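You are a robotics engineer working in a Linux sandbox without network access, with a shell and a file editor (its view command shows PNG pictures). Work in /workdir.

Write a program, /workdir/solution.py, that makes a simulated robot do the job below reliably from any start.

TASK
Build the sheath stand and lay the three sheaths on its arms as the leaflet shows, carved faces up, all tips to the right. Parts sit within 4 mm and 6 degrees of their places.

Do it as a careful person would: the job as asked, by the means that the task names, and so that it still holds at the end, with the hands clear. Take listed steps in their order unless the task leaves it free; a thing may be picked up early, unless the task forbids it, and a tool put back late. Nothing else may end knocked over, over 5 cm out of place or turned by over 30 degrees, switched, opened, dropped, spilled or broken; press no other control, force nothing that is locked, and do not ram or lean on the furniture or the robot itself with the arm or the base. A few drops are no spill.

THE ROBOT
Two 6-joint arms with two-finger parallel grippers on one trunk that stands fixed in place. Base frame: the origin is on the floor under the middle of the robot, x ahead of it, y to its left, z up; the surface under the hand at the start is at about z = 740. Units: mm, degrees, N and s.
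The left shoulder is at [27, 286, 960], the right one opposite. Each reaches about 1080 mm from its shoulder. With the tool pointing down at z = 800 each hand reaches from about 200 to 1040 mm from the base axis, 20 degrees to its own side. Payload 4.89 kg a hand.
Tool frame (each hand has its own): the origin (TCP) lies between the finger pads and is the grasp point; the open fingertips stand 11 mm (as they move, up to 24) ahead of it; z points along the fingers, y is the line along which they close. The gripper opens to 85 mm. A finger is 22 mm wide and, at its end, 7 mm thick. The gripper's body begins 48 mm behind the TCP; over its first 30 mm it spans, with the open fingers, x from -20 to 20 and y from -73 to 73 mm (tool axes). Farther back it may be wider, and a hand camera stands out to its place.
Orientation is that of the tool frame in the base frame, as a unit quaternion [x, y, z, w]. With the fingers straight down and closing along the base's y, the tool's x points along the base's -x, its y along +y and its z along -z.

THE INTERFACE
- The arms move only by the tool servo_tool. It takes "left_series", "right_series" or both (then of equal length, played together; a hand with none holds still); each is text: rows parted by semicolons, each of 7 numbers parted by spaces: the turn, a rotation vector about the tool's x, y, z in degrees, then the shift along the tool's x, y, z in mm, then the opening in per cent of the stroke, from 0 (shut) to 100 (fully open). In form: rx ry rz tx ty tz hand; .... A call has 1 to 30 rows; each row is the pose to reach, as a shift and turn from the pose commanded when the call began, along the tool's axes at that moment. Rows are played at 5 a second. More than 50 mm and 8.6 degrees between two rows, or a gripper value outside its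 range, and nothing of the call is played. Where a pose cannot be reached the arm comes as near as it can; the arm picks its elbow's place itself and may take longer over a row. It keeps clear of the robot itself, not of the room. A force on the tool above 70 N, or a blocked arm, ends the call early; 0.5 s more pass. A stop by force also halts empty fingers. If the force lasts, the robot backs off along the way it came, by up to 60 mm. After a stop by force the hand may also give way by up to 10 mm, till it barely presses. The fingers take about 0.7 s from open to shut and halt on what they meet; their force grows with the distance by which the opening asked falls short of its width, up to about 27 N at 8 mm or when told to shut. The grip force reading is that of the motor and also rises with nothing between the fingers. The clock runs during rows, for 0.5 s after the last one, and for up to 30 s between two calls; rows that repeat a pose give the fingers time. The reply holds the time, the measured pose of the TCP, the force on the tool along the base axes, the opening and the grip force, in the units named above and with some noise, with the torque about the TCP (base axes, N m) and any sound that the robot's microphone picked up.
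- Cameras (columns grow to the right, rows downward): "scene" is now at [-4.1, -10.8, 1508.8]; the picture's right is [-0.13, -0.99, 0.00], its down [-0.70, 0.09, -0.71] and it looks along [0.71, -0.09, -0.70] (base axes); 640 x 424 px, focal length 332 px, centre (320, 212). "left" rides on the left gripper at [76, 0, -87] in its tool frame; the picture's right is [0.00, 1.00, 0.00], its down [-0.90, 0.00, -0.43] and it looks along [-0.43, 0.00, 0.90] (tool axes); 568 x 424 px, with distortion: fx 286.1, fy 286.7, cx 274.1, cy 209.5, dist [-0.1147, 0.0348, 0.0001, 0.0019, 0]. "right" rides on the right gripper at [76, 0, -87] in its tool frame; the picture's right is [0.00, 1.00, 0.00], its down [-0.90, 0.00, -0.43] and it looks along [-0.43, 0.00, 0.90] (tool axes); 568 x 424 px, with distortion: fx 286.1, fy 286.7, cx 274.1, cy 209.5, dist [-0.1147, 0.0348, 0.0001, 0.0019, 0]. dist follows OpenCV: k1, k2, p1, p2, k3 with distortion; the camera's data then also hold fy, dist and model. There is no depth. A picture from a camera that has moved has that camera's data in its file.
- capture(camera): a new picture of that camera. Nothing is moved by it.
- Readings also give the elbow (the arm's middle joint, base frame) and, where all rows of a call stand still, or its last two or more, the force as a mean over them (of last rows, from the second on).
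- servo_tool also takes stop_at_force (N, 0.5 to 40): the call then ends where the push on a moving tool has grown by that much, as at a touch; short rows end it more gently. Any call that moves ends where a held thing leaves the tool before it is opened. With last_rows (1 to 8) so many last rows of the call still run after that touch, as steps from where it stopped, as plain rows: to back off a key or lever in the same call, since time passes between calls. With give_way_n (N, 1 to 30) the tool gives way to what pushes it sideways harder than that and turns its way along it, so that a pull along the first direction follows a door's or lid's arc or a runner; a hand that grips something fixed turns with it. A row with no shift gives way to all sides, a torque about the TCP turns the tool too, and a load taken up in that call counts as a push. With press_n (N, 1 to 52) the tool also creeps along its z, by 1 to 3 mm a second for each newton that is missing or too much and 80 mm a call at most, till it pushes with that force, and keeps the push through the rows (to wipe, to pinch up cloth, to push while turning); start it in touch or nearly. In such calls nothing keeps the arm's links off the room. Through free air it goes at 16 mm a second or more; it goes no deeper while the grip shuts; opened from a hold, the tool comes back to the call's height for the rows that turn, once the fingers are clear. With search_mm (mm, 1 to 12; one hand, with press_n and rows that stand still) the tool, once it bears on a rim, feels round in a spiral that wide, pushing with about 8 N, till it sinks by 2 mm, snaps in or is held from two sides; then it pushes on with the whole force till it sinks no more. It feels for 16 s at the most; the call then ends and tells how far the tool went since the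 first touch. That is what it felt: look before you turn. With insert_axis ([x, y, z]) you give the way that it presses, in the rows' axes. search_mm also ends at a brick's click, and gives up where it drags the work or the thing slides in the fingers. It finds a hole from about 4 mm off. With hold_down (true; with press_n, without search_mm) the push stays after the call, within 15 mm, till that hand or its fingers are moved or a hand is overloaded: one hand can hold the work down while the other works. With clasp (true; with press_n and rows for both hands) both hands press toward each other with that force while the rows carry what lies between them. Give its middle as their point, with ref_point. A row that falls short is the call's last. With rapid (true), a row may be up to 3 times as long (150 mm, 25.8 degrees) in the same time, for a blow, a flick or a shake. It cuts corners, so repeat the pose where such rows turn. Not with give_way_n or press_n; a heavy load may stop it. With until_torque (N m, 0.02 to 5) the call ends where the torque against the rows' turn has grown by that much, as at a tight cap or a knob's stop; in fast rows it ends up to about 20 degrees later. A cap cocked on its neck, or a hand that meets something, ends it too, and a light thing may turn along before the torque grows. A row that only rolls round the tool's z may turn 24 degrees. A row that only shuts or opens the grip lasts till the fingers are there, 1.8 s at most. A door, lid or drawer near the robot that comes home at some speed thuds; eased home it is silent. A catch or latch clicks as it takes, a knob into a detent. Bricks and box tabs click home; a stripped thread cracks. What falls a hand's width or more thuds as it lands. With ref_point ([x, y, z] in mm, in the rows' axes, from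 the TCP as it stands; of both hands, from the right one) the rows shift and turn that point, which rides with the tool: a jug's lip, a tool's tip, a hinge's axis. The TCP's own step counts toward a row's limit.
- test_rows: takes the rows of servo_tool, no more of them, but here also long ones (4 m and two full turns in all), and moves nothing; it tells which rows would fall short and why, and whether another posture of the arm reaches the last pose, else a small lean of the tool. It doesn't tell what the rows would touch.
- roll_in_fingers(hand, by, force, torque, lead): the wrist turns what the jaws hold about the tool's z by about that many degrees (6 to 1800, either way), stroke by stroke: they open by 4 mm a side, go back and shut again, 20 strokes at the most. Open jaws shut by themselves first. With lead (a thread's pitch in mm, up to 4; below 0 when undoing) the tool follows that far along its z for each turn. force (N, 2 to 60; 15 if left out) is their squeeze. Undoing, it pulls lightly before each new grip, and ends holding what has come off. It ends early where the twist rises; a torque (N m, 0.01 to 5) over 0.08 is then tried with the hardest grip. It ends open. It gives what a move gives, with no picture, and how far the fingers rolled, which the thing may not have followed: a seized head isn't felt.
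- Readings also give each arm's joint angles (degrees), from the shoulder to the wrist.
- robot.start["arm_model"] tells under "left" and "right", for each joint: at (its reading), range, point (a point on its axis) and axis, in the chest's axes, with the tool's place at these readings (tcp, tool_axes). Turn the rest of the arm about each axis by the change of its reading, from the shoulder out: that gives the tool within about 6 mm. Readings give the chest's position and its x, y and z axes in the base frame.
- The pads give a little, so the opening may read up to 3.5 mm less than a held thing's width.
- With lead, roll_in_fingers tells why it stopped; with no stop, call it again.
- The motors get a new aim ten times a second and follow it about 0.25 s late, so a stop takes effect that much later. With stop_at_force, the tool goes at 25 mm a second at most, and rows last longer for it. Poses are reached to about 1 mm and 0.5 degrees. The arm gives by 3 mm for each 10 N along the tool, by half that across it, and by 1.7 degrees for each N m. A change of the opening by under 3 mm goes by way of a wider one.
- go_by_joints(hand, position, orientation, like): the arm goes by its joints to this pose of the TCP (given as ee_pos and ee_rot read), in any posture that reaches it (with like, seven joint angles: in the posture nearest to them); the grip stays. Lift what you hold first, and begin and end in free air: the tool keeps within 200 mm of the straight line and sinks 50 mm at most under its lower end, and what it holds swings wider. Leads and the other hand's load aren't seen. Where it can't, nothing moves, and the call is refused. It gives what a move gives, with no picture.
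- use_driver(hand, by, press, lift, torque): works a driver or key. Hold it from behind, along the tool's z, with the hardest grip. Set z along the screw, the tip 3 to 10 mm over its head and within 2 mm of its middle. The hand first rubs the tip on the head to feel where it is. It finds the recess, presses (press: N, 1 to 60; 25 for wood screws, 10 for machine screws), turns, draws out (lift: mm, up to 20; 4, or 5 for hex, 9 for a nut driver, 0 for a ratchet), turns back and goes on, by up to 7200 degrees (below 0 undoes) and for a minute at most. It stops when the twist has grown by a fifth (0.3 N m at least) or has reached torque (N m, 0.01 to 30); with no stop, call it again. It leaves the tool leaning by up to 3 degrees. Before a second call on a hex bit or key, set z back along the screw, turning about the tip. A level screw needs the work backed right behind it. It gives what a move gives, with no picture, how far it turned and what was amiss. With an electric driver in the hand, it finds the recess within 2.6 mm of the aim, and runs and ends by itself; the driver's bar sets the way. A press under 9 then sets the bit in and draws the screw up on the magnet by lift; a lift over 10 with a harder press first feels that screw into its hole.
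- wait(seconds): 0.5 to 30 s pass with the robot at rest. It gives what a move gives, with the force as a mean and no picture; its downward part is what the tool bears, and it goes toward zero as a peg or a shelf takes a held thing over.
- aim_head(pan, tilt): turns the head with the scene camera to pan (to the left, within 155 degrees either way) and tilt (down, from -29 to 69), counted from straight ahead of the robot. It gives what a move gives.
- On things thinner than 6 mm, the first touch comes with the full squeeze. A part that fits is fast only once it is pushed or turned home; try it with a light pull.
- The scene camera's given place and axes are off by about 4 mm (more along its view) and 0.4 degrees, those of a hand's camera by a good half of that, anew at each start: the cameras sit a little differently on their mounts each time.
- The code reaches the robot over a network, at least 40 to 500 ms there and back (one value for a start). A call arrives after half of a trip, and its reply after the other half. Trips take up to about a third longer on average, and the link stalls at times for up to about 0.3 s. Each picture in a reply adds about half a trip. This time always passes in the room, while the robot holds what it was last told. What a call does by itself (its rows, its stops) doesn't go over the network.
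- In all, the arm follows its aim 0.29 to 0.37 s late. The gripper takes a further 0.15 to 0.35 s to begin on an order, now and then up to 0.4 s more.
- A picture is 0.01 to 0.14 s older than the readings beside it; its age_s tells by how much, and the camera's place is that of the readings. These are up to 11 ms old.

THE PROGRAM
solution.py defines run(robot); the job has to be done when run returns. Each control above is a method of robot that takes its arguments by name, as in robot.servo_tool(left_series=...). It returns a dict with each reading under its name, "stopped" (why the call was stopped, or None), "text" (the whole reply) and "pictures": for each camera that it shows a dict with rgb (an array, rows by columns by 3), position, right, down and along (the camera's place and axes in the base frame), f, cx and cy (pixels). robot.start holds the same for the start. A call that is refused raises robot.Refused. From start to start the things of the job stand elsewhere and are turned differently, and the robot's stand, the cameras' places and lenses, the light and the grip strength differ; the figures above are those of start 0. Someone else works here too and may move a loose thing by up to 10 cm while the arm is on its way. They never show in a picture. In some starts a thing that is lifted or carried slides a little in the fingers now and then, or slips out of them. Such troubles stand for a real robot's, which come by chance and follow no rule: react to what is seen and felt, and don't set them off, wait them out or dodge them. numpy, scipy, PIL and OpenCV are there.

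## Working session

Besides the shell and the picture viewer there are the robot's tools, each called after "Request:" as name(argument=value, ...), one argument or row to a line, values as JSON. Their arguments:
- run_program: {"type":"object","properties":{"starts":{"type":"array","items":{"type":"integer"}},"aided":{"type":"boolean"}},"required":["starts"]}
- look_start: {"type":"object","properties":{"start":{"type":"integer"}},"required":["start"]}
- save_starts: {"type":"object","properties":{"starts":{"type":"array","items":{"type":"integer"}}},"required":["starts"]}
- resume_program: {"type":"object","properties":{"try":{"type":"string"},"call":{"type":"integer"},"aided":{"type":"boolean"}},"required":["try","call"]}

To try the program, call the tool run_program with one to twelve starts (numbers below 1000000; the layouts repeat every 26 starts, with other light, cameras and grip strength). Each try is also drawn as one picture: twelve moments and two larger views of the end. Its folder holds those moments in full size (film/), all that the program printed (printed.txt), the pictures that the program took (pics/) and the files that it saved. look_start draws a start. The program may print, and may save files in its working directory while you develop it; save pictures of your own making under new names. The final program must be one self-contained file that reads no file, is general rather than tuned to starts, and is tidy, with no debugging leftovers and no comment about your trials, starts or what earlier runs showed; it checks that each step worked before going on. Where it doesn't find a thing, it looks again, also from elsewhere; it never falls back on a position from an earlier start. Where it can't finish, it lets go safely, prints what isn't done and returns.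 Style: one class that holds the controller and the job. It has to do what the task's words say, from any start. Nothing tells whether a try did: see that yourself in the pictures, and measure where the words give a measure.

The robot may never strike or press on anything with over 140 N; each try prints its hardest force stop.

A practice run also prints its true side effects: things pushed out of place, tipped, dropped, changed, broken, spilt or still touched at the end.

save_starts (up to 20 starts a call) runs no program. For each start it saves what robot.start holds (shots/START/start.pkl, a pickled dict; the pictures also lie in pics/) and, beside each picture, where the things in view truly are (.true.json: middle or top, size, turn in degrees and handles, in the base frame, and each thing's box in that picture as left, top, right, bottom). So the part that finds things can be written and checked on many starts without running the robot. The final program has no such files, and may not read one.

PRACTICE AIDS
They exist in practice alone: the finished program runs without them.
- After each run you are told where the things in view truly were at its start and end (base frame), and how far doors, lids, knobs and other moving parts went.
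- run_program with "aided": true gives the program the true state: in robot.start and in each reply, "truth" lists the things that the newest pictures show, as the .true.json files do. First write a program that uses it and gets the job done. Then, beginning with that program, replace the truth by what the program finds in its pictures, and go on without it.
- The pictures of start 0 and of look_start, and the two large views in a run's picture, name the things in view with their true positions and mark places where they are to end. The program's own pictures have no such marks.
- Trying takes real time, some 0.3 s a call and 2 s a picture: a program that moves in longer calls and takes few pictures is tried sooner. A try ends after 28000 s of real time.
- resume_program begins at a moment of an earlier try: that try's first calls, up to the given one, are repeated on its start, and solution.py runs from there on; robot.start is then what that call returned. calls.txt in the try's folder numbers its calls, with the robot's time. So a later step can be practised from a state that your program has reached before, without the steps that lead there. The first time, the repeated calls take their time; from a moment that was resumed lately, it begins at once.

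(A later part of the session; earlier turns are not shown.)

```bash
cd /workdir; cat src/00_head.py src/10_geom.py src/20_shapes.py
```

```text
from contextlib import suppress
from functools import lru_cache
from itertools import chain, islice, product
from types import SimpleNamespace as Record

import cv2
import numpy as np
from scipy import ndimage
from scipy.linalg import block_diag
from scipy.sparse.csgraph import dijkstra
from scipy.spatial.transform import Rotation

HANDS = ("left", "right")
OTHER = {"left": "right", "right": "left"}
TABLE = 740.0


# ---------------------------------------------------------------- poses and boxes

EX, EY, EZ = np.eye(3)


def unit(v):
    v = np.asarray(v, float)
    return v / np.maximum(np.linalg.norm(v, axis=-1, keepdims=True), 1e-9)


def pose(shift=(0, 0, 0), turn=(0, 0, 0)):
    """4x4 pose from a shift and a rotation vector in degrees (or a 3x3 matrix)."""
    T = np.eye(4)
    turn = np.asarray(turn, float)
    T[:3, :3] = turn if turn.ndim == 2 else cv2.Rodrigues(np.radians(turn))[0]
    T[:3, 3] = shift
    return T


def inverse(T):
    return np.linalg.inv(T)


def turn_of(T):
    """Rotation vector of a pose, in degrees."""
    return Rotation.from_matrix(T[..., :3, :3]).as_rotvec(degrees=True)


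def apart(A, B):
    """Distance and angle between two poses."""
    D = inverse(A) @ B
    return np.linalg.norm(D[..., :3, 3], axis=-1), np.linalg.norm(turn_of(D), axis=-1)


def shifted(T, shift):
    """The pose moved along the base axes."""
    T = T.copy()
    T[..., :3, 3] += shift
    return T


def between(A, B, share):
    """The pose that lies the given share of the way from A to B."""
    R = A[:3, :3] @ pose(turn=turn_of(inverse(A) @ B) * share)[:3, :3]
    return pose(A[:3, 3] + (B[:3, 3] - A[:3, 3]) * share, R)


def facing(z, y, at=(0, 0, 0)):
    """Pose with the given z axis and a y axis as near as can be to the given one."""
    z = unit(z)
    y = unit(y - z * np.dot(y, z))
    return pose(at, np.column_stack([np.cross(y, z), y, z]))


def heading(degrees):
    return np.array([np.cos(np.radians(degrees)), np.sin(np.radians(degrees)), 0.0])


TURNS = np.array([pose(turn=R) for R in Rotation.random(500, 0).as_matrix()])


def carry(T, points):
    return points @ T[:3, :3].T + T[:3, 3]


def box(x, y, z, T=np.eye(4)):
    """A box from its ranges, as a 3x5 array: axes, middle, half sizes."""
    span = np.array([x, y, z], float)
    return np.column_stack([T[:3, :3], carry(T, span.mean(1)), np.abs(span[:, 1] - span[:, 0]) / 2])


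def bar(a, b, half_x, half_thick):
    """A box from a to b, which lie in a plane of constant x."""
    a, b = np.asarray(a, float), np.asarray(b, float)
    T = facing(b - a, np.cross(b - a, EX), a)
    return box((-half_x, half_x), (-half_thick, half_thick), (0, np.linalg.norm(b - a)), T)


def drum(radius, z, T=np.eye(4)):
    """Three boxes that together are close to a cylinder about z."""
    return [box((-radius, radius), (-.55 * radius, .55 * radius), z, T @ pose(turn=EZ * a))
            for a in (0, 60, 120)]


def placed(T, boxes):
    """Boxes (k, 3, 5) carried by one pose, or by each of several: (..., k, 3, 5)."""
    out = T[..., None, :3, :3] @ boxes
    out[..., 3] += T[..., None, :3, 3]
    out[..., 4] = boxes[..., 4]
    return out


def corners_of(boxes):
    signs = np.array(list(product((-1, 1), repeat=3)))
    return boxes[:, None, :, 3] + (signs * boxes[:, None, :, 4]) @ boxes[:, :, :3].transpose(0, 2, 1)


def separation(a, b):
    """Gap between the boxes of each pair along their best separating axis; below 0 if they overlap."""
    ax, bx = a[:, :, :3].transpose(0, 2, 1), b[:, :, :3].transpose(0, 2, 1)
    crossed = np.cross(ax[:, :, None], bx[:, None]).reshape(-1, 9, 3)
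    length = np.linalg.norm(crossed, axis=2, keepdims=True)
    axes = np.concatenate([ax, bx, np.where(length > 1e-3, crossed / (length + 1e-12), ax[:, :1])], 1)
    extent = np.abs(axes @ a[:, :, :3]) @ a[:, :, 4:] + np.abs(axes @ b[:, :, :3]) @ b[:, :, 4:]
    return (np.abs(axes @ (a[:, :, 3:4] - b[:, :, 3:4])) - extent)[..., 0].max(1)


def gaps(movers, fixed, limit=30.0):
    """Least gap, up to the limit, between each set of boxes (n, k, 3, 5) and the fixed boxes."""
    result = np.full(len(movers), float(limit))
    if not len(fixed) or not len(movers):
        return result
    flat = movers.reshape(-1, 3, 5)
    extents = [(np.abs(b[:, :, :3]) @ b[:, :, 4:])[..., 0] for b in (flat, fixed)]
    near = np.ones((len(flat), len(fixed)), bool)
    for k in range(3):
        near &= (np.abs(flat[:, k, 3, None] - fixed[:, k, 3])
                 < extents[0][:, k, None] + extents[1][:, k] + limit)
    i, j = np.nonzero(near)
    for s in range(0, len(i), 20000):
        ii, jj = i[s:s + 20000], j[s:s + 20000]
        np.minimum.at(result, ii // movers.shape[1], separation(flat[ii], fixed[jj]))
    return result


def hidden(points, eye, boxes, grow=0.0):
    """Which points have a box between themselves and the eye."""
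    if not len(boxes) or not len(points):
        return np.zeros(len(points), bool)
    axes, half = boxes[:, :, :3], np.maximum(boxes[:, None, :, 4] + grow, 0.1)
    start = (eye - boxes[:, None, :, 3]) @ axes
    ray = (points - eye) @ axes
    ray = np.where(np.abs(ray) < 1e-9, 1e-9, ray)
    one, two = (-half - start) / ray, (half - start) / ray
    enter, leave = np.minimum(one, two).max(2), np.maximum(one, two).min(2)
    return ((enter < leave) & (enter < 1) & (enter > 0)).any(0)


# ---------------------------------------------------------------- the kit

SMOOTH, RIDGE, GROOVE = 0, 1, 2
POST_X, POST_Y = 75.0, 28.0         # the mortises on the base: x to the right, y to the back
DOWEL_Y = -12.0                     # on an upright, from its middle
HOLES_Z = (-47.0, 8.0, 63.0)
BANDS = (-.862, -.34, .164, .762)   # on a sheath, in half lengths from its middle
ARCS = ((-.64, 16.5), (-.5, -16.5), (-.17, 16.5), (0, -16.5), (.345, 16.5), (.5, -16.5))
ROUNDING = .28                      # how far a square edge is eased off on each face


def loft(rings, crease=50.0):
    """Edges of a solid made of polygons stacked along their normal: (from, to, normal, normal, kind)."""
    rings = np.asarray(rings, float)
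    axis = unit(rings[-1].mean(0) - rings[0].mean(0))
    if np.cross(rings[0], np.roll(rings[0], -1, 0)).sum(0) @ axis < 0:
        rings = rings[:, ::-1]
    ahead = np.roll(rings, -1, 1)
    sides = unit(np.cross(ahead[1:] - rings[:-1], rings[1:] - ahead[:-1]))
    cap = np.broadcast_to(axis, sides[:1].shape)
    faces = np.concatenate([-cap, sides, cap])
    found = []
    for a, b, n, m in chain(
            zip(*(v.reshape(-1, 3) for v in (rings, ahead, faces[:-1], faces[1:]))),
            zip(*(v.reshape(-1, 3) for v in (rings[:-1], rings[1:], sides, np.roll(sides, 1, 1))))):
        sharp = n @ m < np.cos(np.radians(crease))
        found.append((a, b, n, m, SMOOTH if not sharp else RIDGE if np.cross(n, m) @ (b - a) < 0 else GROOVE))
    return found


def prism(outline, axis, half):
    """Edges of a polygon, given in the other two axes, drawn out along an axis."""
    return loft([np.insert(np.array(outline, float), axis, side, axis=1) for side in (-half, half)], 25)


def lathe(profile, at=(0, 0, 0), sides=16):
    """Edges of a round solid about z, from (radius, z) pairs."""
    return loft([[heading(360 * k / sides) * r + EZ * z + at for k in range(sides)] for r, z in profile], 70)


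def rim(middle, u, v):
    """Edges round a rectangular hole with half sides u and v, in a face that looks along u x v."""
    middle, u, v = (np.asarray(w, float) for w in (middle, u, v))
    corners = [middle + u + v, middle - u + v, middle - u - v, middle + u - v]
    normal = unit(np.cross(u, v))
    return [(corners[k - 1], corners[k], normal, normal, RIDGE) for k in range(4)]


def shape(stuff, edges, boxes, step, rests, pinches, core=None, balance=(0, 0, 0), folds=1):
    """A part's model.

    rests: the part's axes that can point up when it lies on the table.
    pinches: (closing axis, width, points between the fingers).
    core: boxes inside the part, where its boxes stand out beyond its edges.
    folds: in how many ways it can be turned about its z and stay the same.
    """
    rows = []
    for a, b, n, m, sharpness in edges:
        length = np.linalg.norm(b - a)
        count = max(1, int(round(length / step)))
        start = a - (n + m) * ROUNDING * (sharpness == RIDGE and abs(n @ m) < .5)
        rows += [[*(start + (b - a) * (k + .5) / count), *unit(b - a), *n, *m, sharpness, length / count / step]
                 for k in range(count)]
    rows, boxes = np.array(rows), np.array(boxes)
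    corners = corners_of(boxes).reshape(-1, 3)
    return Record(stuff=stuff, points=rows[:, :3], along=rows[:, 3:6], normals=(rows[:, 6:9], rows[:, 9:12]),
                  sharpness=rows[:, 12], share=np.minimum(rows[:, 13], 1), boxes=boxes, corners=corners,
                  core=boxes if core is None else np.array(core), half=np.abs(corners).max(0),
                  rests=rests, pinches=pinches, balance=np.array(balance, float),
                  twins=np.array([pose(turn=EZ * 360 * k / folds) for k in range(folds)]))


def base_shape():
    edges = prism([(-125, -70), (125, -70), (125, 70), (-125, 70)], 2, 14)
    for x in (-POST_X, POST_X):
        edges += rim((x, POST_Y, 14), EX * 10.4, EY * 20.4)
    boxes = [box((-125, 125), (-70, 7.6), (-14, 14)), box((-125, 125), (48.4, 70), (-14, 14)),
             box((-125, 125), (7.6, 48.4), (-14, -6))]
    boxes += [box(x, (7.6, 48.4), (-6, 14)) for x in ((-125, -85.4), (-64.6, 64.6), (85.4, 125))]
    points = [(x, POST_Y, z) for x in (-105.2, 105.2) for z in (10, 12.5)]
    return shape("oak", edges, boxes, 5, [EZ], [(EX, 39.6, points)], core=[box((-125, 125), (-70, 70), (-14, 14))],
                 balance=(0, POST_Y, 0))


def upright_shape():
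    edges = prism([(-20, -112), (20, -112), (20, -93), (27, -93), (27, 101.6), (20.4, 101.6), (20.4, 88.6),
                   (7.8, 88.6), (7.8, 101.6), (-27, 101.6), (-27, -93), (-20, -93)], 0, 10)
    edges += lathe([(4, 101.6), (4, 111), (2.5, 113)], EY * DOWEL_Y, 12)
    for z in HOLES_Z:
        edges += rim((0, -27, z), EX * 5.3, EZ * 6.5)
    boxes = [box((-10, 10), (-20, 20), (-113, -93)), box((-10, 10), (-27, 27), (-93, 88.6)),
             box((-10, 10), (-27, 7.6), (88.6, 101.6)), box((-10, 10), (20.4, 27), (88.6, 101.6)),
             box((-3, 3), (DOWEL_Y - 3, DOWEL_Y + 3), (101.6, 113))]
    points = [(0, 0, z) for z in range(-60, 61, 15)]
    return shape("oak", edges, boxes, 3, [EX, -EX, EY, -EY], [(EY, 54, points), (EX, 20, points)])


def rail_shape():
    side = [(110, 13), (110, -13), (85.7, -13), (85.7, 0), (64.3, 0), (64.3, -13)]
    edges = prism(side + [(-x, z) for x, z in side[::-1]], 1, 6)
    boxes = [box((-110, 110), (-6, 6), (0, 13))]
    boxes += [box(x, (-6, 6), (-13, 0)) for x in ((-110, -85.7), (-64.3, 64.3), (85.7, 110))]
    points = [(x, 0, 0) for x in range(-45, 46, 15)]
    return shape("oak", edges, boxes, 3, [EZ, -EZ, EY], [(EY, 12, points), (EZ, 26, points)], folds=2)


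def arm_shape():
    edges = prism([(42.7, -11.5), (42.7, .3), (-32.3, .3), (-37.2, 11.2), (-42.7, 11.2), (-42.7, -5),
                   (-36.3, -11.5)], 0, 5)
    boxes = [box((-5, 5), (-36.3, 42.7), (-11.5, .3)), box((-5, 5), (-42.7, -36.3), (-5, 11.2))]
    points = [(0, y, -5.6) for y in (-20, -10, 0, 15, 30)]
    return shape("rosewood", edges, boxes, 2, [EZ, EX, -EX], [(EX, 10, points), (EZ, 12, points)],
                 balance=(0, -3, -5))


def finial_shape():
    edges = lathe([(11, -14.5), (10.9, -6.6), (8.5, -1.5), (10.8, 3.6), (10.7, 7.4), (7.4, 12), (1, 14.5)],
                  sides=24)
    return shape("brass", edges, drum(11, (-14.5, 14)), 2, [EZ, EX], [(EY, 22, [(0, 0, 0)])],
                 core=[box((-5, 5), (-5, 5), (-14, 12))], folds=12)


def sheath_shape(stuff, half):
    """A sheath with its tip toward +x and its carved face toward +z."""
    sections = np.array([(-half, 21.7, 9.7), (half - 34.5, 14.5, 9.3), (half - 17, 10.8, 9), (half, 3.4, 4.7)])

    def breadth(x):
        return np.interp(x, sections[:, 0], sections[:, 1])

    rings = [[(x, sy * (w - c * (1 - np.cos(a))), sz * (t - c * (1 - np.sin(a))))
              for sy, sz in ((1, 1), (-1, 1), (-1, -1), (1, -1)) for a in np.radians([0, 45, 90][::sy * sz])]
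             for x, w, t in sections for c in [min(3.5, w / 4)]]
    edges = loft(rings, 60)
    for band, side, out in product(BANDS, (-5, 5), (1, -1)):
        x = half * band + side
        edges += [(*np.array([(x, s * (breadth(x) - 4), 9.8 * out) for s in (-1, 1)]), EZ * out, EZ * out, RIDGE),
                  (*np.array([(x, (breadth(x) + .2) * out, z) for z in (-6, 6)]), EY * out, EY * out, RIDGE)]
    cuts = np.r_[np.linspace(-half, half - 34.5, 6), half - 17, half]
    boxes = [box(x, (-breadth(np.mean(x)), breadth(np.mean(x))), (-10, 10)) for x in zip(cuts, cuts[1:])]
    pinches = [(EY, 2 * breadth(x - 8), [(x, 0, 0)]) for x in range(-42, 19, 10)]
    pinches += [(EZ, 19, [(x, 0, 0) for x in range(-50, 51, 10)])]
    return shape(stuff, edges, boxes, 4, [EZ, -EZ], pinches, core=[box((-half, half - 30), (-12, 12), (-7, 7))],
                 balance=(-12, 0, 0))


KIT = {"base": base_shape(), "upright": upright_shape(), "rail": rail_shape(), "arm": arm_shape(),
       "finial": finial_shape(), "dark sheath": sheath_shape("rosewood", 145),
       "red sheath": sheath_shape("red", 132.5), "pale sheath": sheath_shape("pale", 120)}
```

```bash
cd /workdir; cat src/25_robot.py src/35_grips.py
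```

```text
# ---------------------------------------------------------------- the robot's body

SHOULDER = np.array([60.0, 420.0, 960.0])       # of the left arm; the right one is its mirror image
UPPER_ARM, FOREARM, WRIST_SIDE, WRIST, TOOL = 425.0, 392.0, 134.0, 100.0, 242.0
JOINT_LOW = np.array([-80, -40, 17, 5, 14, -171])
JOINT_HIGH = np.array([80, 105, 150, 265, 145, 171])
MIRROR = {"left": np.eye(4), "right": np.diag([1.0, -1, 1, 1])}
STROKE = 85.0
CAMERA = facing((-.431, 0, .9024), np.array([-.9024, 0, -.431]), (76, 0, -87))


def fingertip(width):
    """How far the fingertips stand ahead of the TCP at this opening."""
    return np.sqrt(57.15 ** 2 - (width / 2 - 4.9) ** 2) - 32.6


def gripper(width):
    """Boxes round a hand at an opening, in the tool's frame; the four of the fingers come first."""
    half, tip = width / 2, fingertip(width)
    fingers, links = [], []
    for s in (1, -1):
        knee = (0, s * (57 + half * .2), -58 - half * .45)
        fingers += [box((-11, 11), (s * half, s * (half + 7)), (tip - 38, tip)),
                    box((-9, 9), (s * half, s * (half + 12)), (tip - 38, tip - 4))]
        links += [box((-14, 14), (s * (half + 1), s * (half + 28)), (tip - 51, tip - 38)),
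                  bar((0, s * (half + 8), tip - 40), (0, s * 12.7, -77), 20, 7),
                  bar((0, s * (half + 24), tip - 43), knee, 14, 8), bar(knee, (0, s * 30, -82), 14, 8)]
    body = [box((-20, 20), (-24, 24), (-80, -47)), box((-20, 20), (-43, 43), (-95, -66)),
            box((-61, -30), (-19, 19), (-113, -76)), box((-22, 22), (-14, 14), (-24, 3), CAMERA),
            box((30, 70), (-12, 12), (-122, -98))]
    return np.array(fingers + links + body + drum(39, (-190, -84)) + drum(43, (-298, -190)))


GRIPPERS = np.array([gripper(width) for width in np.arange(STROKE + 1)])


def hands_at(tools, widths):
    """Boxes (..., k, 3, 5) round a hand at each of the poses and openings."""
    return placed(tools, GRIPPERS[np.clip(np.round(widths), 0, STROKE).astype(int)])


def joints(hand, T):
    """Joint angles (..., 6) for tool poses, with the elbow up; the elbow's is 0 where a pose is too far."""
    T = MIRROR[hand] @ T @ MIRROR[hand]
    z = T[..., :3, 2]
    wrist = T[..., :3, 3] - TOOL * z - SHOULDER
    away = np.maximum(np.hypot(wrist[..., 0], wrist[..., 1]), WRIST_SIDE)
    pan = np.arctan2(wrist[..., 1], wrist[..., 0]) + np.arcsin(WRIST_SIDE / away)
    c, s = np.cos(pan), np.sin(pan)
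    swing = np.arccos(np.clip(z[..., 0] * s - z[..., 1] * c, -1, 1))
    pitch = np.arctan2(-z[..., 0] * c - z[..., 1] * s, -z[..., 2])
    out = wrist[..., 0] * c + wrist[..., 1] * s - WRIST * np.cos(pitch)
    up = wrist[..., 2] + WRIST * np.sin(pitch)
    elbow = np.arccos(np.clip((out ** 2 + up ** 2 - UPPER_ARM ** 2 - FOREARM ** 2) / (2 * UPPER_ARM * FOREARM), -1, 1))
    lift = np.arctan2(out, up) - np.arctan2(FOREARM * np.sin(elbow), UPPER_ARM + FOREARM * np.cos(elbow))
    axis = np.stack([c * np.cos(pitch), s * np.cos(pitch), -np.sin(pitch)], -1)
    roll = np.arctan2((axis * T[..., :3, 1]).sum(-1), -(axis * T[..., :3, 0]).sum(-1))
    return np.degrees(np.stack([-pan, lift, elbow, lift + elbow - pitch, swing, -roll], -1))


def leeway(q):
    """Degrees that the tightest joint has left; below 0 where the pose is out of reach."""
    return np.minimum(q - JOINT_LOW, JOINT_HIGH - q).min(-1)


def posture(hand, q):
    """Tool poses (n, 4, 4) and boxes round the arm's links (n, 5, 3, 5) for joint angles (n, 6)."""
    pan, lift, elbow, bend, swing, roll = np.radians(q).T[:, :, None]
    out, side = np.cos(pan) * EX - np.sin(pan) * EY, np.sin(pan) * EX + np.cos(pan) * EY
    upper, lower, axis = (np.sin(a) * out + np.cos(a) * EZ
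                          for a in (lift, lift + elbow, lift + elbow - bend + np.pi / 2))
    at_elbow = SHOULDER + UPPER_ARM * upper
    at_wrist = at_elbow + FOREARM * lower
    z = np.sin(swing) * np.cross(side, axis) - np.cos(swing) * side
    x = -np.cos(roll) * axis + np.sin(roll) * np.cross(z, axis)
    T = np.tile(np.eye(4), (len(q), 1, 1))
    T[:, :3] = np.stack([x, np.cross(z, x), z, at_wrist - WRIST_SIDE * side + WRIST * axis + TOOL * z], -1)
    links = [(upper, SHOULDER + UPPER_ARM / 2 * upper - 138 * side, (55, 55, UPPER_ARM / 2)),
             (lower, at_elbow - 72 * side, (58, 130, 58)),
             (lower, at_elbow + FOREARM / 2 * lower - 7 * side, (42, 42, FOREARM / 2)),
             (axis, at_wrist - 20 * side, (41, 75, 41)), (axis, at_wrist - WRIST_SIDE * side, (41, 41, 54))]
    boxes = np.stack([np.stack([np.cross(side, along), side, along, middle, np.broadcast_to(half, middle.shape)], -1)
                      for along, middle, half in links], 1)
    return MIRROR[hand] @ T @ MIRROR[hand], placed(MIRROR[hand], boxes)


def limbs(hand, tools, widths):
    """Boxes (n, k, 3, 5) round an arm and its hand at each tool pose; the last eleven are the bulky ones."""
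    return np.hstack([hands_at(tools, widths), posture(hand, joints(hand, tools))[1]])


# ---------------------------------------------------------------- grips and paths

DEPTH = 12.0                        # how far the fingertips reach past the point that they pinch
PLAY = 12.0                         # how much wider than a part the fingers open
STANDOFF = 60.0                     # how far behind its grip a hand stops to look
LIFT = np.array([(0, 0, 20), (0, 0, 45)])


def backed(tools, distance):
    """Tool poses moved back along their own z."""
    return shifted(tools, -tools[..., :3, 2] * np.asarray(distance)[..., None])


def lowest(boxes):
    return (boxes[..., 2, 3] - (np.abs(boxes[..., 2, :3]) * boxes[..., 4]).sum(-1)).min(-1)


def subset(grips, index):
    return Record(tools=grips.tools[index], widths=grips.widths[index], costs=grips.costs[index])


@lru_cache(maxsize=None)
def grips_of(name):
    """Every way to pinch a part: the tool's poses in its frame, the widths, and how poor each grip is."""
    model, found = KIT[name], []
    for axis, width, points in model.pinches:
        for point, side, turn in product(points, (1, -1), range(0, 360, 10)):
            z = pose(turn=axis * turn)[:3, :3] @ np.roll(axis, 1)
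            found.append((facing(z, axis * side, point + z * (DEPTH - fingertip(width))), width,
                          (np.linalg.norm(point - model.balance) / 40) ** 2))
    grips = Record(**{key: np.array(column) for key, column in zip(("tools", "widths", "costs"), zip(*found))})
    opened, shut = hands_at(grips.tools, grips.widths + PLAY), hands_at(grips.tools, grips.widths)
    grips = subset(grips, (gaps(opened, model.boxes, 3) > 2) & (gaps(shut[:, 4:], model.boxes, 3) > 0))
    count = len(model.twins) if len(model.twins) > 2 else 1
    return Record(tools=(model.twins[:count, None] @ grips.tools).reshape(-1, 4, 4),
                  widths=np.tile(grips.widths, count), costs=np.tile(grips.costs, count))


def grips_from_above(name, T):
    """The grips on a part at T that come from above, drawn back till the fingertips clear the table or the base."""
    grips = grips_of(name)
    tools, levels = T @ grips.tools, TABLE + np.array([[0], [2 * KIT["base"].half[2]]])
    steep, tips = -tools[:, 2, 2], lowest(hands_at(tools, grips.widths)[:, :4])
    back = np.maximum(levels + 1.5 - tips, 0) / np.maximum(steep, .01)
    usable = (back < DEPTH + 2) & (steep > [[.6], [.25]])
    grips, back = subset(grips, np.nonzero(usable)[1]), back[usable]
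    grips.tools, grips.costs = backed(grips.tools, back), grips.costs * 4 + (back / 9) ** 2
    return grips


def way_out(part, fixed):
    """Shifts by which a lying part comes free: straight up, or else low, out from under what is above it."""
    def squeeze(way):
        shifts = np.concatenate([np.linspace(a, b, 4) for a, b in zip([0 * EZ, *way], way)])
        room = gaps(placed(np.array([shifted(part.T, shift) for shift in shifts]), part.model.boxes), fixed, 4)
        return max(room[0] - room.min(), 2)

    turns = sorted(range(0, 360, 30), key=lambda turn: abs(turn - 180))
    return min([LIFT] + [np.outer((0, 35, 70, 70), heading(turn)) + np.outer((4, 4, 4, 45), EZ) for turn in turns],
               key=squeeze)


def pokes(part):
    """Tool poses that have the lower edge of the shut fingertips on top of a lying part, here or there along it."""
    points, long = carry(part.T, part.model.points), part.T[:3, part.model.half.argmax()] * part.model.half.max()
    tools = np.array([pose(turn=EZ * turn) @ pose(turn=EY * tilt) @ facing(-EZ, EY)
                      @ pose((-11 * np.sign(tilt), 0, -fingertip(0)))
                      for turn in range(0, 360, 20) for tilt in (-55, -40, -25, -10, 10, 25, 40, 55)])
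    spots = [part.T[:3, 3] + long * share for share in (0, -.4, .4, -.8, .8)[:1 + 4 * (part.model.half.max() > 20)]]
    return np.concatenate([shifted(tools, (*spot[:2], points[np.hypot(*(points - spot).T[:2]) < 30, 2].max()))
                           for spot in spots])


def room_at(hand, tools, widths, fixed, limit=20.0):
    """Gap between an arm and the fixed boxes or the table at each tool pose, less a margin for its bulky parts."""
    q = joints(hand, tools)
    hands, links = hands_at(tools, widths), posture(hand, q)[1]
    return np.min([gaps(hands[:, :4], fixed, limit), gaps(hands[:, 4:], fixed, limit + 2) - 2,
                   gaps(links, fixed, limit + 8) - 8, lowest(np.hstack([hands[:, 4:], links])) - TABLE - 5,
                   np.where((leeway(q) > 0) & (lowest(hands[:, :4]) > TABLE), limit, -99)], axis=0)


def strain(hand, tools, widths, way, fixed, costs, enough=40, least=1.0):
    """The costs plus a charge for each tight place; infinite where there is less than the least room.

    At each pose the hand has to come or go along its fingers while they are open, and along the
    shifts of the way while they are shut. Only the most promising poses are examined.
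    """
    ends = [tools, backed(tools, STANDOFF), shifted(tools, way[-1])]
    slack = np.min([leeway(joints(hand, end)) for end in ends], axis=0)
    costs = np.where(slack > 1 + least, costs + 8 / np.maximum(slack, 1), np.inf)
    order = np.argsort(costs)[:np.isfinite(costs).sum()]
    result = np.full(len(costs), np.inf)
    for start in range(0, min(len(order), 6000), 150):
        index, gap = order[start:start + 150], 20.0
        for shift, back, extra in ([(0, b, PLAY) for b in (0, 20, 40, STANDOFF)] + [(s, 0, 0) for s in (0, *way)]):
            if len(index):
                poses = backed(shifted(tools[index], shift), back)
                gap = np.minimum(gap, room_at(hand, poses, widths[index] + extra, fixed))
                index, gap = index[gap > least], gap[gap > least]
        result[index] = costs[index] + 10 / (gap + 1)
        if np.isfinite(result).sum() >= enough:
            break
    return result


def crowding(grips, grip, width):
    """The grips' costs, with a charge for coming near the other hand, which has a grip on the same part."""
    other = np.concatenate([hands_at(backed(grip, back), width + extra)
                            for back, extra in ((0, 0), (0, PLAY), (30, PLAY), (STANDOFF, PLAY))])
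    gap = np.min([gaps(hands_at(backed(grips.tools, back), grips.widths + PLAY), other, 40)
                  for back in (0, STANDOFF)], axis=0)
    return np.where(gap > 12, grips.costs + 40 / np.maximum(gap, 1), np.inf)


def effort(a, b):
    """Rough seconds that an arm needs between two sets of joint angles."""
    return np.linalg.norm((a - b) * (1.6, 1.6, 1.2, 1, 1, .8), axis=-1) / 40


def sweep(hand, a, b, mm, degrees):
    """Tool poses from one set of joint angles to another, in steps no longer than those given."""
    probe = posture(hand, np.linspace(a, b, 13))[0]
    far, turn = apart(probe[:-1], probe[1:])
    count = max(int(np.ceil(12 * max(far.max() / mm, turn.max() / degrees))), 1)
    return posture(hand, np.linspace(a, b, count + 1))[0]


def straight(A, B, mm=40.0, degrees=7.5):
    """Tool poses along the straight line from A to B, without A."""
    far, turn = apart(A, B)
    count = max(int(np.ceil(max(far / mm, turn / degrees))), 1)
    return [between(A, B, (k + 1) / count) for k in range(count)]


def slides(T, moves, count):
    """Poses (n, count, 4, 4) of a part that slides from T by each move (x, y, turn); the shift is done early."""
    shares = np.linspace(0, 1, count)
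    turns = Rotation.from_rotvec(np.outer(moves[:, 2, None] * shares, EZ), degrees=True).as_matrix()
    poses = np.tile(T, (len(moves), count, 1, 1))
    poses[..., :3, :3] = turns.reshape(-1, count, 3, 3) @ T[:3, :3]
    poses[..., :2, 3] += moves[:, None, :2] * np.minimum(2.5 * shares, 1)[:, None]
    return poses


def grazes(ways, fixed):
    """Which ways, each a row of boxes, come near the fixed boxes, and nearer than they begin."""
    return gaps(ways, fixed, 20) < gaps(ways[:, :1], fixed, 20) - 2


def route(hand, start, goal, width, load, fixed, front, margin):
    """Tool poses of a free way from start to goal for a hand, or None.

    Its load, boxes in the tool's frame, is kept over the table, which begins at x = front.
    """
    def room(tools):
        gap = room_at(hand, tools, width, fixed)
        if len(load):
            loads = placed(tools, load)
            gap = np.min([gap, gaps(loads, fixed, 20), lowest(loads) - TABLE, loads[..., 0, 3].mean(1) - front], axis=0)
        return np.minimum(gap, np.maximum(lowest(hands_at(tools, width)[:, :4]) - TABLE - 15, 1))

    def free(a, b):
        tools = sweep(hand, a, b, 12, 4)
        ways = [np.add(*apart(end, tools)) for end in (start, goal)]
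        needed = np.minimum(margin, np.min([gap - 1 + way / 8 for gap, way in zip(end_gaps, ways)], axis=0))
        return (room(tools) >= needed).all()

    end_gaps = np.minimum(room(np.array([start, goal])), 10)
    side = MIRROR[hand][1, 1]
    stops = [start, goal]
    stops += [shifted(backed(end, back), shift) for end in (start, goal) for back in (0, 70)
              for shift in ((0, 0, 0), (0, 0, 50), (0, 0, 130), (0, 0, 240), (-70, 0, 40), (-30, 120 * side, 90))]
    stops += [shifted(end, heading(turn) * 80) for end in (start, goal) for turn in range(0, 360, 45) if margin < 15]
    stops += [shifted(between(start, goal, .5), (x, 0, z)) for x in (0, -90) for z in (80, 200)]
    stops += [pose((x, y * side, 1080), end[:3, :3])
              for x, y in product((600, 710), (150, 400)) for end in (start, goal, PARKED[hand])]
    q = joints(hand, np.array(stops))
    q = q[(leeway(q) > 1) & (room(np.array(stops)) > 5) | (np.arange(len(q)) < 2)]
    lengths, known = effort(q[:, None], q) + .3, set()
    for _ in range(400):
        before = dijkstra(lengths, indices=1, return_predecessors=True)[1]
        if before[0] < 0:
            return None
        path = [0]
        while path[-1] != 1:
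            path.append(before[path[-1]])
        for i, j in zip(path, path[1:]):
            if (i, j) not in known and not free(q[i], q[j]):
                lengths[i, j] = lengths[j, i] = np.inf
                break
            known.add((i, j))
        else:
            return [T for i, j in zip(path, path[1:]) for T in sweep(hand, q[i], q[j], 42, 7.6)[1:]]
    return None


def camera_at(place, turn=0.0, pitch=0.0):
    """Tool pose that has its camera at the place, turned about the vertical and pitched forward from straight down."""
    T = pose(turn=EZ * turn) @ pose(turn=-EY * pitch) @ facing(-EZ, EY)
    return shifted(T, place - carry(T, CAMERA[:3, 3]))


PARKED = {hand: MIRROR[hand] @ camera_at((480, 380, 1160), 0, 5) @ MIRROR[hand] for hand in HANDS}
```

```bash
cd /workdir; cat src/30_vision.py
```

```text
# ---------------------------------------------------------------- pictures

# Hues as (log red/green, log green/blue), counted from the table's own: the two ends of each one's range.
HUES = {"table": ((0, 0), (.01, .01)), "oak": ((.13, .13), (.22, .27)), "rosewood": ((.12, -.055), (.21, -.03)),
        "red": ((.38, .02), (.65, .08)), "pale": ((.02, .115), (.05, .17)), "brass": ((-.02, .3), (.25, 1.2)),
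        "grey": ((-.13, -.11), (-.3, -.35))}
FAR = 560.0                         # what is farther from a camera is too small to judge
SEEK = (9, 7, 5, 4, 3, 2)           # how far, in pixels, each round of a fit looks for an edge
COLOUR_AXES = np.array([[.5, .6, .4], [1.8, -1.8, 0], [.5, .9, -1.4]], np.float32)


def hues_of(rgb):
    """For each pixel: log red/green, log green/blue and log brightness."""
    r, g, b = cv2.split(np.log(cv2.GaussianBlur(rgb.astype(np.float32), (0, 0), .7) + 4))
    return np.dstack([r - g, g - b, g])


def commonest(hues, start, radii):
    """The densest hue near a first guess, with its brightness."""
    for radius in radii:
        near = np.linalg.norm(hues[:, :2] - start[:2], axis=1) < radius
        if near.sum() > 300:
            start = np.median(hues[near], axis=0)
    return start


def materials(hues, table):
    """For each material, a picture of how likely each pixel is to show it."""
    light = hues[..., 2] - table[2]
    u, v = hues[..., 0] - table[0] + .06 * light, hues[..., 1] - table[1] + .04 * light
    spread = .028 + .9 * np.exp(-hues[..., 2])
    odds = {}
    for name, (a, b) in HUES.items():
        du, dv = b[0] - a[0], b[1] - a[1]
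        share = np.clip(((u - a[0]) * du + (v - a[1]) * dv) / (du * du + dv * dv), 0, 1)
        miss = np.hypot(u - a[0] - share * du, v - a[1] - share * dv) / spread
        odds[name] = (1 + miss * miss / 6) ** -4 * (.3 if name == "brass" else 1)
    odds["pale"] = odds["pale"] / (1 + np.exp(-(light + .25) * 8))
    total = sum(odds.values()) + 1e-3
    shares = {name: (p / total).astype(np.float32) for name, p in odds.items()}
    shares["paper"] = (shares["grey"] * (light > .1)).astype(np.float32)
    return shares


def project(view, local):
    """Pixel places of points given in the camera's frame."""
    depth = np.maximum(local[..., 2], 1.0)
    x, y = local[..., 0] / depth, local[..., 1] / depth
    k1, k2, p1, p2, k3 = view.dist
    r = np.minimum(x * x + y * y, 3.0)
    gain = 1 + r * (k1 + r * (k2 + r * k3))
    return np.stack([(x * gain + 2 * p1 * x * y + p2 * (r + 2 * x * x)) * view.fx + view.cx,
                     (y * gain + 2 * p2 * x * y + p1 * (r + 2 * y * y)) * view.fy + view.cy], -1)


def within(view, pixels, margin=3):
    rows, columns = view.rgb.shape[:2]
    return ((pixels > margin) & (pixels < np.array([columns, rows]) - 1 - margin)).all(-1)


def sample(image, pixels):
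    """The image's values at an (n, m) array of pixel places."""
    pixels = pixels.astype(np.float32)
    return cv2.remap(image, pixels[..., 0], pixels[..., 1], cv2.INTER_LINEAR, borderMode=cv2.BORDER_REPLICATE)


def edges_seen(model, T, eye, screens):
    """Indices of the edge points that show from the eye when the part stands at T, and how much would unscreened."""
    local = carry(inverse(T), eye)
    sight = unit(local - model.points)
    one, two = ((n * sight).sum(1) for n in model.normals)
    most, least = np.maximum(one, two), np.minimum(one, two)
    outline = (most > 0) & (least <= 0)
    shown = np.select([model.sharpness == SMOOTH, model.sharpness == RIDGE],
                      [outline, outline & (most > .1) | (least > .15)], least > .15)
    index = np.nonzero(shown & (np.abs((model.along * sight).sum(1)) < .95))[0]
    index = index[~hidden(model.points[index], local, model.core, -0.4)]
    return index[~hidden(carry(T, model.points[index]), eye, screens, 0.5)], model.share[index].sum()


def edge_lines(view, model, T, index):
    """For edge points of a part at T in the camera's frame: where they show, how far each can be trusted,
    and how it moves across its edge with the part's and the camera's pose."""
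    local = carry(T, model.points[index])
    pixels = project(view, local)
    along = unit(project(view, local + model.along[index] @ T[:3, :3].T) - pixels)
    normals = np.stack([-along[:, 1], along[:, 0]], 1)
    pull = ((project(view, local + np.eye(3)[:, None] * .1) - pixels) * normals).sum(2).T * 10
    own = pull @ T[:3, :3]
    inside = within(view, pixels) & (local[:, 2] > 30) & (local[:, 2] < FAR)
    return Record(pixels=pixels, normals=normals, share=model.share[index] * inside,
                  blur=np.hypot(1, .5 * view.fx / np.maximum(local[:, 2], 30)),
                  by_part=np.hstack([own, np.radians(np.cross(model.points[index], own))]),
                  by_camera=-np.hstack([pull, np.radians(np.cross(local, pull))]))


def nearest_edges(view, pixels, normals, reach):
    """Offset along each normal to the likeliest edge in the picture, and how clear that edge is."""
    steps = np.arange(-reach - 1.5, reach + 1.75, 0.5)
    line = pixels[:, None] + normals[:, None] * steps[:, None]
    side = np.stack([normals[:, 1], -normals[:, 0]], 1)[:, None]
    profile = sum(sample(view.soft, line + side * k) for k in (-1, 0, 1)) / 3
    slope = np.linalg.norm(profile[:, 4:] - profile[:, :-4], axis=2)
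    level = profile[..., :1].mean(1) + 30
    steps, before, here, after = steps[3:-3], slope[:, :-2], slope[:, 1:-1], slope[:, 2:]
    clear = np.where((here >= before) & (here > after), 1 - np.exp(-(here / level / 0.09) ** 2), 0)
    best = (clear * (here / level) ** .3 * np.exp(-(steps / reach) ** 2)).argmax(1)
    pick = np.arange(len(best)), best
    bend = np.minimum(before[pick] - 2 * here[pick] + after[pick], -1e-6)
    return steps[best] + np.clip((before[pick] - after[pick]) / bend / 4, -.3, .3), clear[pick]


def outline_mask(view, boxes):
    """Picture mask of what the boxes cover."""
    mask = np.zeros(view.rgb.shape[:2], np.uint8)
    if len(boxes):
        for local in carry(inverse(view.T), corners_of(boxes)):
            if local[:, 2].min() > 8:
                hull = cv2.convexHull(np.round(project(view, local) * 4).astype(np.int32))
                cv2.fillConvexPoly(mask, hull, 1, shift=2)
    return mask


def in_sight(view, pixels, screens, margin=3):
    """Which pixel places are in the picture, and clear of the robot and the screens."""
    blind = cv2.dilate(outline_mask(view, np.concatenate([screens, view.body])), np.ones((margin, margin), np.uint8))
    return within(view, pixels, margin) & (sample(blind, pixels) == 0)


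def plan_view(views, stuff, grid, screens):
    """How surely each point of a level grid shows the material (-1 to 1; 0 where no picture sees it)."""
    total, weights = np.zeros(grid.shape[:2]), np.zeros(grid.shape[:2])
    for view in views:
        local = carry(inverse(view.T), grid)
        pixels = project(view, local)
        seen = in_sight(view, pixels, screens) & (local[..., 2] > 30)
        weight = seen * ((view.T[2, 3] - grid[0, 0, 2]) / np.linalg.norm(local, axis=-1)) ** 4
        total += weight * (2 * sample(view.stuff[stuff], pixels) - 1)
        weights += weight
    return (total / (weights + .01)).astype(np.float32)


def matches(evidence, cell, half, count):
    """The best places for a rectangle on a plan view: (score, row, column, heading)."""
    reach = int(np.hypot(*half) / cell) + 7
    i, j = np.mgrid[-reach:reach + 1, -reach:reach + 1] * cell
    best, turns = np.full(evidence.shape, -9.0), np.zeros(evidence.shape)
    for turn in np.arange(0, 180, 5) if half[0] > 1.5 * half[1] else [0]:
        c, s, _ = heading(turn)
        beyond = np.maximum(np.abs(i * c + j * s) - half[0], np.abs(j * c - i * s) - half[1])
        inner, outer = beyond < 0, (beyond > 4) & (beyond < 11)
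        kernel = (inner / inner.sum() - .5 * outer / outer.sum()).astype(np.float32)
        score = cv2.filter2D(evidence, -1, kernel, borderType=cv2.BORDER_CONSTANT) / 1.5
        turns[score > best] = turn
        best = np.maximum(best, score)
    found = []
    for _ in range(count):
        row, column = np.unravel_index(best.argmax(), best.shape)
        found.append((best[row, column], row, column, turns[row, column]))
        across, along = np.mgrid[:best.shape[0], :best.shape[1]]
        c, s, _ = heading(turns[row, column])
        i, j = (across - row) * cell, (along - column) * cell
        best[(np.abs(i * c + j * s) < half[0]) & (np.abs(j * c - i * s) < half[1] + 8)] = -9
    return found


def lying(model, up, at, turn, level=TABLE):
    """Pose of a part that rests with one of its axes up and its longest level axis at a heading."""
    long = np.eye(3)[np.argmax(model.half * (np.abs(up) < .5))]
    T = facing(EZ, heading(turn)) @ inverse(facing(up, long))
    T[:3, 3] = at[0], at[1], level - (model.corners @ up).min()
    return T


def firmness(shifts, turns):
    """Weights for a fit, from how far each shift (mm) and turn (degrees) may well be off."""
    return np.diag(1 / np.concatenate([np.broadcast_to(shifts, 3), np.broadcast_to(turns, 3)]) ** 2.0)


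def firmness_about(axis, along, across, about, tilt):
    """The same, for a thing that can go wrong in one way along an axis and in another across it."""
    one = np.outer(axis, axis)
    weights = np.zeros((6, 6))
    weights[:3, :3] = one / along ** 2 + (np.eye(3) - one) / across ** 2
    weights[3:, 3:] = one / about ** 2 + (np.eye(3) - one) / tilt ** 2
    return weights


def resting(T):
    """Fit weights for a part that lies on the table."""
    return firmness_about(T[2, :3], .03, 30, 20, .03)


def fit(guesses, views, reaches, mount_weights=np.eye(12) * 1e7):
    """Moves each guess (model, T, firm, screens, hand) till its edges lie on those in the pictures.

    A guess with a hand has its T in that tool's frame. Each guess gets a score from 0 to 1, and the
    share of it that the best view shows. The mounts of the hand cameras are fitted too, as far as
    their weights allow; their corrections and new weights are returned.
    """
    mounts = {hand: np.eye(4) for hand in HANDS}
    firsts = np.array([*mounts.values()] + [guess.T for guess in guesses])
    for round_, reach in enumerate((*reaches, reaches[-1])):
        backs = inverse(np.array([*mounts.values()] + [guess.T for guess in guesses])) @ firsts
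        normal = block_diag(mount_weights, *(guess.firm for guess in guesses))
        pull = normal @ np.hstack([backs[:, :3, 3], turn_of(backs)]).ravel()
        for k, guess in enumerate(guesses):
            agreeing, seen, guess.sight = 0.0, 3.0, 0.0
            if round_ % 3 == 0:
                guess.shown = {}
            for n, view in enumerate(views):
                eye = view.T @ mounts[view.hand]
                T = view.tools[guess.hand] @ guess.T if guess.hand else guess.T
                if n not in guess.shown:
                    guess.shown[n] = edges_seen(guess.model, T, eye[:3, 3], np.concatenate([guess.screens, view.body]))
                index, whole = guess.shown[n]
                if len(index) < 4:
                    continue
                rows = edge_lines(view, guess.model, inverse(eye) @ T, index)
                offset, clear = nearest_edges(view, rows.pixels, rows.normals, reach)
                weight = clear * rows.share / rows.blur ** 2 / (1 + (offset * 3.5 / reach) ** 2) ** 2
                change = np.hstack([rows.by_camera, rows.by_part])
                slots = np.r_[np.arange(6) + 6 * HANDS.index(view.hand), np.arange(6) + 12 + 6 * k]
                normal[np.ix_(slots, slots)] += change.T @ (change * weight[:, None])
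                pull[slots] += change.T @ (weight * offset)
                beside = rows.pixels[:, None] + rows.normals[:, None] * [[-1.5], [1.5]]
                own_stuff = sample(view.stuff[guess.model.stuff], beside).max(1)
                agreeing += rows.share @ (clear * np.exp(-(offset / rows.blur / 1.1) ** 2) * (.5 + .5 * own_stuff))
                seen += rows.share.sum()
                guess.sight = max(guess.sight, rows.share.sum() / whole)
            guess.score = agreeing / seen
        if round_ < len(reaches):
            steps = [pose(step[:3], step[3:]) for step in np.linalg.solve(normal, pull).reshape(-1, 6)]
            mounts = {hand: mounts[hand] @ step for hand, step in zip(HANDS, steps)}
            for guess, step in zip(guesses, steps[2:]):
                guess.T = guess.T @ step
    return mounts, inverse(inverse(normal)[:12, :12])


def refit(guess, views, *rings):
    """The guess fitted close to where it is, unless it fits clearly better farther off.

    Each ring holds further poses to start from; it is tried only while the fit is poor.
    """
    rings = ([guess.T], *rings)
    fit([guess], views, (3, 3, 2, 2))
    for starts, enough in zip(rings, (1, .6, .48)):
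        if guess.score < enough:
            rivals = [Record(**{**vars(guess), "T": T}) for T in starts]
            for k in range(0, len(rivals), 50):
                fit(rivals[k:k + 50], views, SEEK)
            best = max(rivals, key=lambda rival: rival.score)
            guess = best if best.score > guess.score + .06 else guess
    return guess


def around(T, mm, axes):
    """The pose shifted both ways along some of its own axes."""
    return [T @ pose(axis * shift) for axis in axes for shift in (-mm, mm)]


def carved(view, model, T, screens):
    """Whether the face toward +z of a sheath at T shows its carved arcs; None if too little of it is seen."""
    half = model.half[0]
    grid = level_grid((20 - half, .7 * half), (-12, 12.1), .5, 9.7)
    x, y = grid[..., 0], grid[..., 1]
    pixels = project(view, carry(inverse(view.T) @ T, grid))
    grey = cv2.GaussianBlur(np.log(sample(view.rgb, pixels).sum(2) + 30.0), (0, 0), 1.6)
    marks = np.abs(cv2.Sobel(grey, -1, 0, 2))
    wood = in_sight(view, pixels, screens, 9) & (np.min([np.abs(x - half * band) for band in BANDS], 0) > 10)
    off = np.min([np.abs(np.hypot(x - half * along, y - across) - 15.2) for along, across in ARCS], 0)
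    arcs, plain = marks[wood & (off < 1.5) & (np.abs(y) > 3)], marks[wood & (off > 3.5)]
    return arcs.mean() > 2.1 * plain.mean() if min(len(arcs), len(plain)) > 400 else None


def weights_from(view, eye, model, T, screens):
    """The fit weights that a picture from the eye's pose would give for a part at T."""
    rows = edge_lines(view, model, inverse(eye) @ T, edges_seen(model, T, eye[:3, 3], screens)[0])
    return rows.by_part.T @ (rows.by_part * (rows.share / rows.blur ** 2 / 2)[:, None])


def doubt(weights, point):
    """How far a point of a part may well be off, in mm, under these fit weights."""
    change = np.hstack([np.eye(3), np.radians(np.cross(np.eye(3), point)).T])
    return np.sqrt(np.trace(change @ inverse(weights) @ change.T))


def make_view(picture, hand, mount, table, tools, body):
    """A picture made ready for fitting; its table hue is found anew, starting from the given one."""
    axes = Rotation.from_matrix(np.column_stack([picture[k] for k in ("right", "down", "along")])).as_matrix()
    view = Record(hand=hand, rgb=picture["rgb"], T=pose(picture["position"], axes) @ mount, tools=tools, body=body,
                  fx=picture["f"], fy=picture.get("fy", picture["f"]), cx=picture["cx"], cy=picture["cy"],
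                  dist=picture.get("dist", np.zeros(5)))
    view.soft = cv2.GaussianBlur(view.rgb.astype(np.float32), (0, 0), .6) @ COLOUR_AXES.T
    hues = hues_of(view.rgb)
    local = carry(inverse(view.T), level_grid((680, 1060), (-540, 540), 5.0))
    pixels = project(view, local)
    on_table = sample(hues, pixels)[within(view, pixels) & (local[..., 2] > 30)]
    view.table = (commonest(on_table, np.median(on_table, axis=0), (.1, .06, .04, .03)) if table is None
                  else commonest(on_table, table, (.04, .03)))
    view.stuff = materials(hues, view.table)
    return view


def level_grid(x, y, cell, level=TABLE):
    return np.stack(np.meshgrid(np.arange(*x, cell), np.arange(*y, cell), [level], indexing="ij"), -1)[:, :, 0]


def find_leaflet(views):
    """Pose of the middle of the leaflet's lower edge, with x leading away behind it, or None."""
    grid = level_grid((850, 1300), (-600, 600), 3.0)
    paper = cv2.blur(plan_view(views, "paper", grid, np.zeros((0, 3, 5))), (5, 3)) > 0
    rows = paper.argmax(0)
    edge = grid[rows, np.arange(len(rows))][paper.any(0)]
    best, found = 40, None
    for turn in np.arange(-30, 31, .5):
        away = edge @ heading(turn)
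        on_line = np.abs(away - away[:, None]) < 3
        if len(edge) and on_line.sum(1).max() > best:
            points = edge[on_line[on_line.sum(1).argmax()]]
            best, found = len(points), pose(np.percentile(points, (2, 98), axis=0).mean(0), EZ * turn)
    return found


def find_lying(model, views, screens, wanted, rests, region):
    """Guesses for parts of one kind that lie on the table, the best first; screens hide what is known."""
    guesses, cell = [], 2.0 if model.half.max() < 50 else 3.0
    for axis in dict.fromkeys(np.abs(up).argmax() for up in rests):
        grid = level_grid(*region, cell, TABLE + 1.2 * model.half[axis])
        half = np.sort(np.delete(model.half, axis))[::-1]
        for score, row, column, turn in matches(plan_view(views, model.stuff, grid, screens), cell, half, wanted + 2):
            if score < .2:
                break
            at = grid[row, column]
            turns = turn + np.arange(0, 360, 180 if half[0] > 1.5 * half[1] or axis == 2 else 30)
            ways = [lying(model, up, at + heading(way) * slide, way) for up in rests if up[axis] for way in turns
                    for slide in ((0,) if half[0] < 115 else (-9, 0, 9))]
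            ways = [Record(model=model, T=T, firm=resting(T), screens=screens, hand=None) for T in ways]
            fit(ways, sorted(views, key=lambda view: -sight_of(view, at))[:3], SEEK)
            guesses += ways
    chosen = []
    for guess in sorted(guesses, key=lambda guess: -guess.score):
        taken = [placed(other.T, model.boxes) for other in chosen] + [screens]
        if guess.sight > .3 and gaps(placed(guess.T, model.boxes)[None], np.concatenate(taken))[0] > -3:
            chosen.append(guess)
    return chosen[:wanted]


def best_lying(guess, view):
    """A lying part's pose in a close view: as guessed, unless it fits clearly better shifted or on another side."""
    model, (x, y), reach = guess.model, guess.T[:2, 3], guess.model.half.max() + 40
    others = find_lying(model, [view], guess.screens, 1, model.rests, ((x - reach, x + reach), (y - reach, y + reach)))
    starts = []
    for T in [guess.T] + [other.T for other in others if apart(other.T, guess.T)[1] > 20]:
        along = T[:3, model.half.argmax()] * (1, 1, 0)
        starts += [shifted(T, along * a + np.cross(EZ, along) * b) for a in range(-12, 13, 6) for b in (-2, 2)]
    rivals = [Record(**{**vars(guess), "T": T, "firm": resting(T)}) for T in starts]
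    fit([guess, *rivals], [view], SEEK)
    best = max(rivals, key=lambda rival: rival.score)
    return best.T if best.score > max(guess.score + .1, SURE) else guess.T


def unexplained(views, stuff, middle, screens, alike):
    """Points of the largest lump of a material round a place that the known things of that material do not explain."""
    cell = 4.0
    grid = np.stack(np.meshgrid(*(np.arange(-240, 241, cell),) * 2, np.arange(3, 270, cell), indexing="ij"), -1)
    grid = (grid + (*middle[:2], TABLE)).reshape(len(grid), -1, 3)
    votes = []
    for view in views:
        pixels = project(view, carry(inverse(view.T), grid))
        votes.append(in_sight(view, pixels, alike, 5) * np.where(sample(view.stuff[stuff], pixels) > .35, 1, -1))
    lump = (np.array(votes) > 0).sum(0) > 1
    votes = np.array([vote[lump] * ~hidden(grid[lump], view.T[:3, 3], screens, 1) for vote, view in zip(votes, views)])
    lump[lump] = (votes.sum(0) > 1) & (votes.min(0) >= 0)
    labels = ndimage.label(ndimage.binary_dilation(lump.reshape(len(grid), len(grid), -1), iterations=3))[0]
    labels = labels.reshape(lump.shape)[lump]
    return grid[lump][labels == np.bincount(labels, minlength=1).argmax()]


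def find_fallen(model, views, screens, lump):
    """Guesses for a part that may lie in any way, on or against other things, round a lump of points."""
    middle, long = lump.mean(0), np.eye(3)[model.half.argmax()]
    axis = np.linalg.eigh(np.cov(lump.T))[1][:, -1]
    ends = np.percentile((lump - middle) @ axis, (1, 99))
    spare = abs(model.half.max() - (ends[1] - ends[0]) / 2)
    turns = TURNS[:40] if model.half.max() < 20 else [
        facing(axis * end, EZ + EX / 99) @ pose(turn=EZ * roll) @ inverse(facing(long, np.roll(long, 1)))
        for end in (1, -1) for roll in range(0, 360, 45)]
    starts = [shifted(T, middle + axis * (ends.mean() + shift)) @ pose((long - 1) * model.balance)
              for T in turns for shift in np.linspace(-spare, spare, 2 + int(spare / 7))]
    guesses = [Record(model=model, T=T, firm=firmness(10, 20), screens=screens, hand=None) for T in starts]
    for k in range(0, len(guesses), 50):
        fit(guesses[k:k + 50], views, (9, 9, *SEEK))
    return [guess for guess in guesses if guess.sight > .3
            and gaps(placed(guess.T, model.boxes)[None], screens)[0] > -4 < lowest(placed(guess.T, model.boxes)).min() - TABLE]


def sight_of(view, point):
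    """How well a view shows a point: 0 if not at all, more from nearer and nearer the picture's middle."""
    local = carry(inverse(view.T), point)
    shown = within(view, project(view, local), 15) and not hidden(point[None], view.T[:3, 3], view.body)[0]
    return shown * max(local[2], 0) ** 2 / np.linalg.norm(local) ** 3
```

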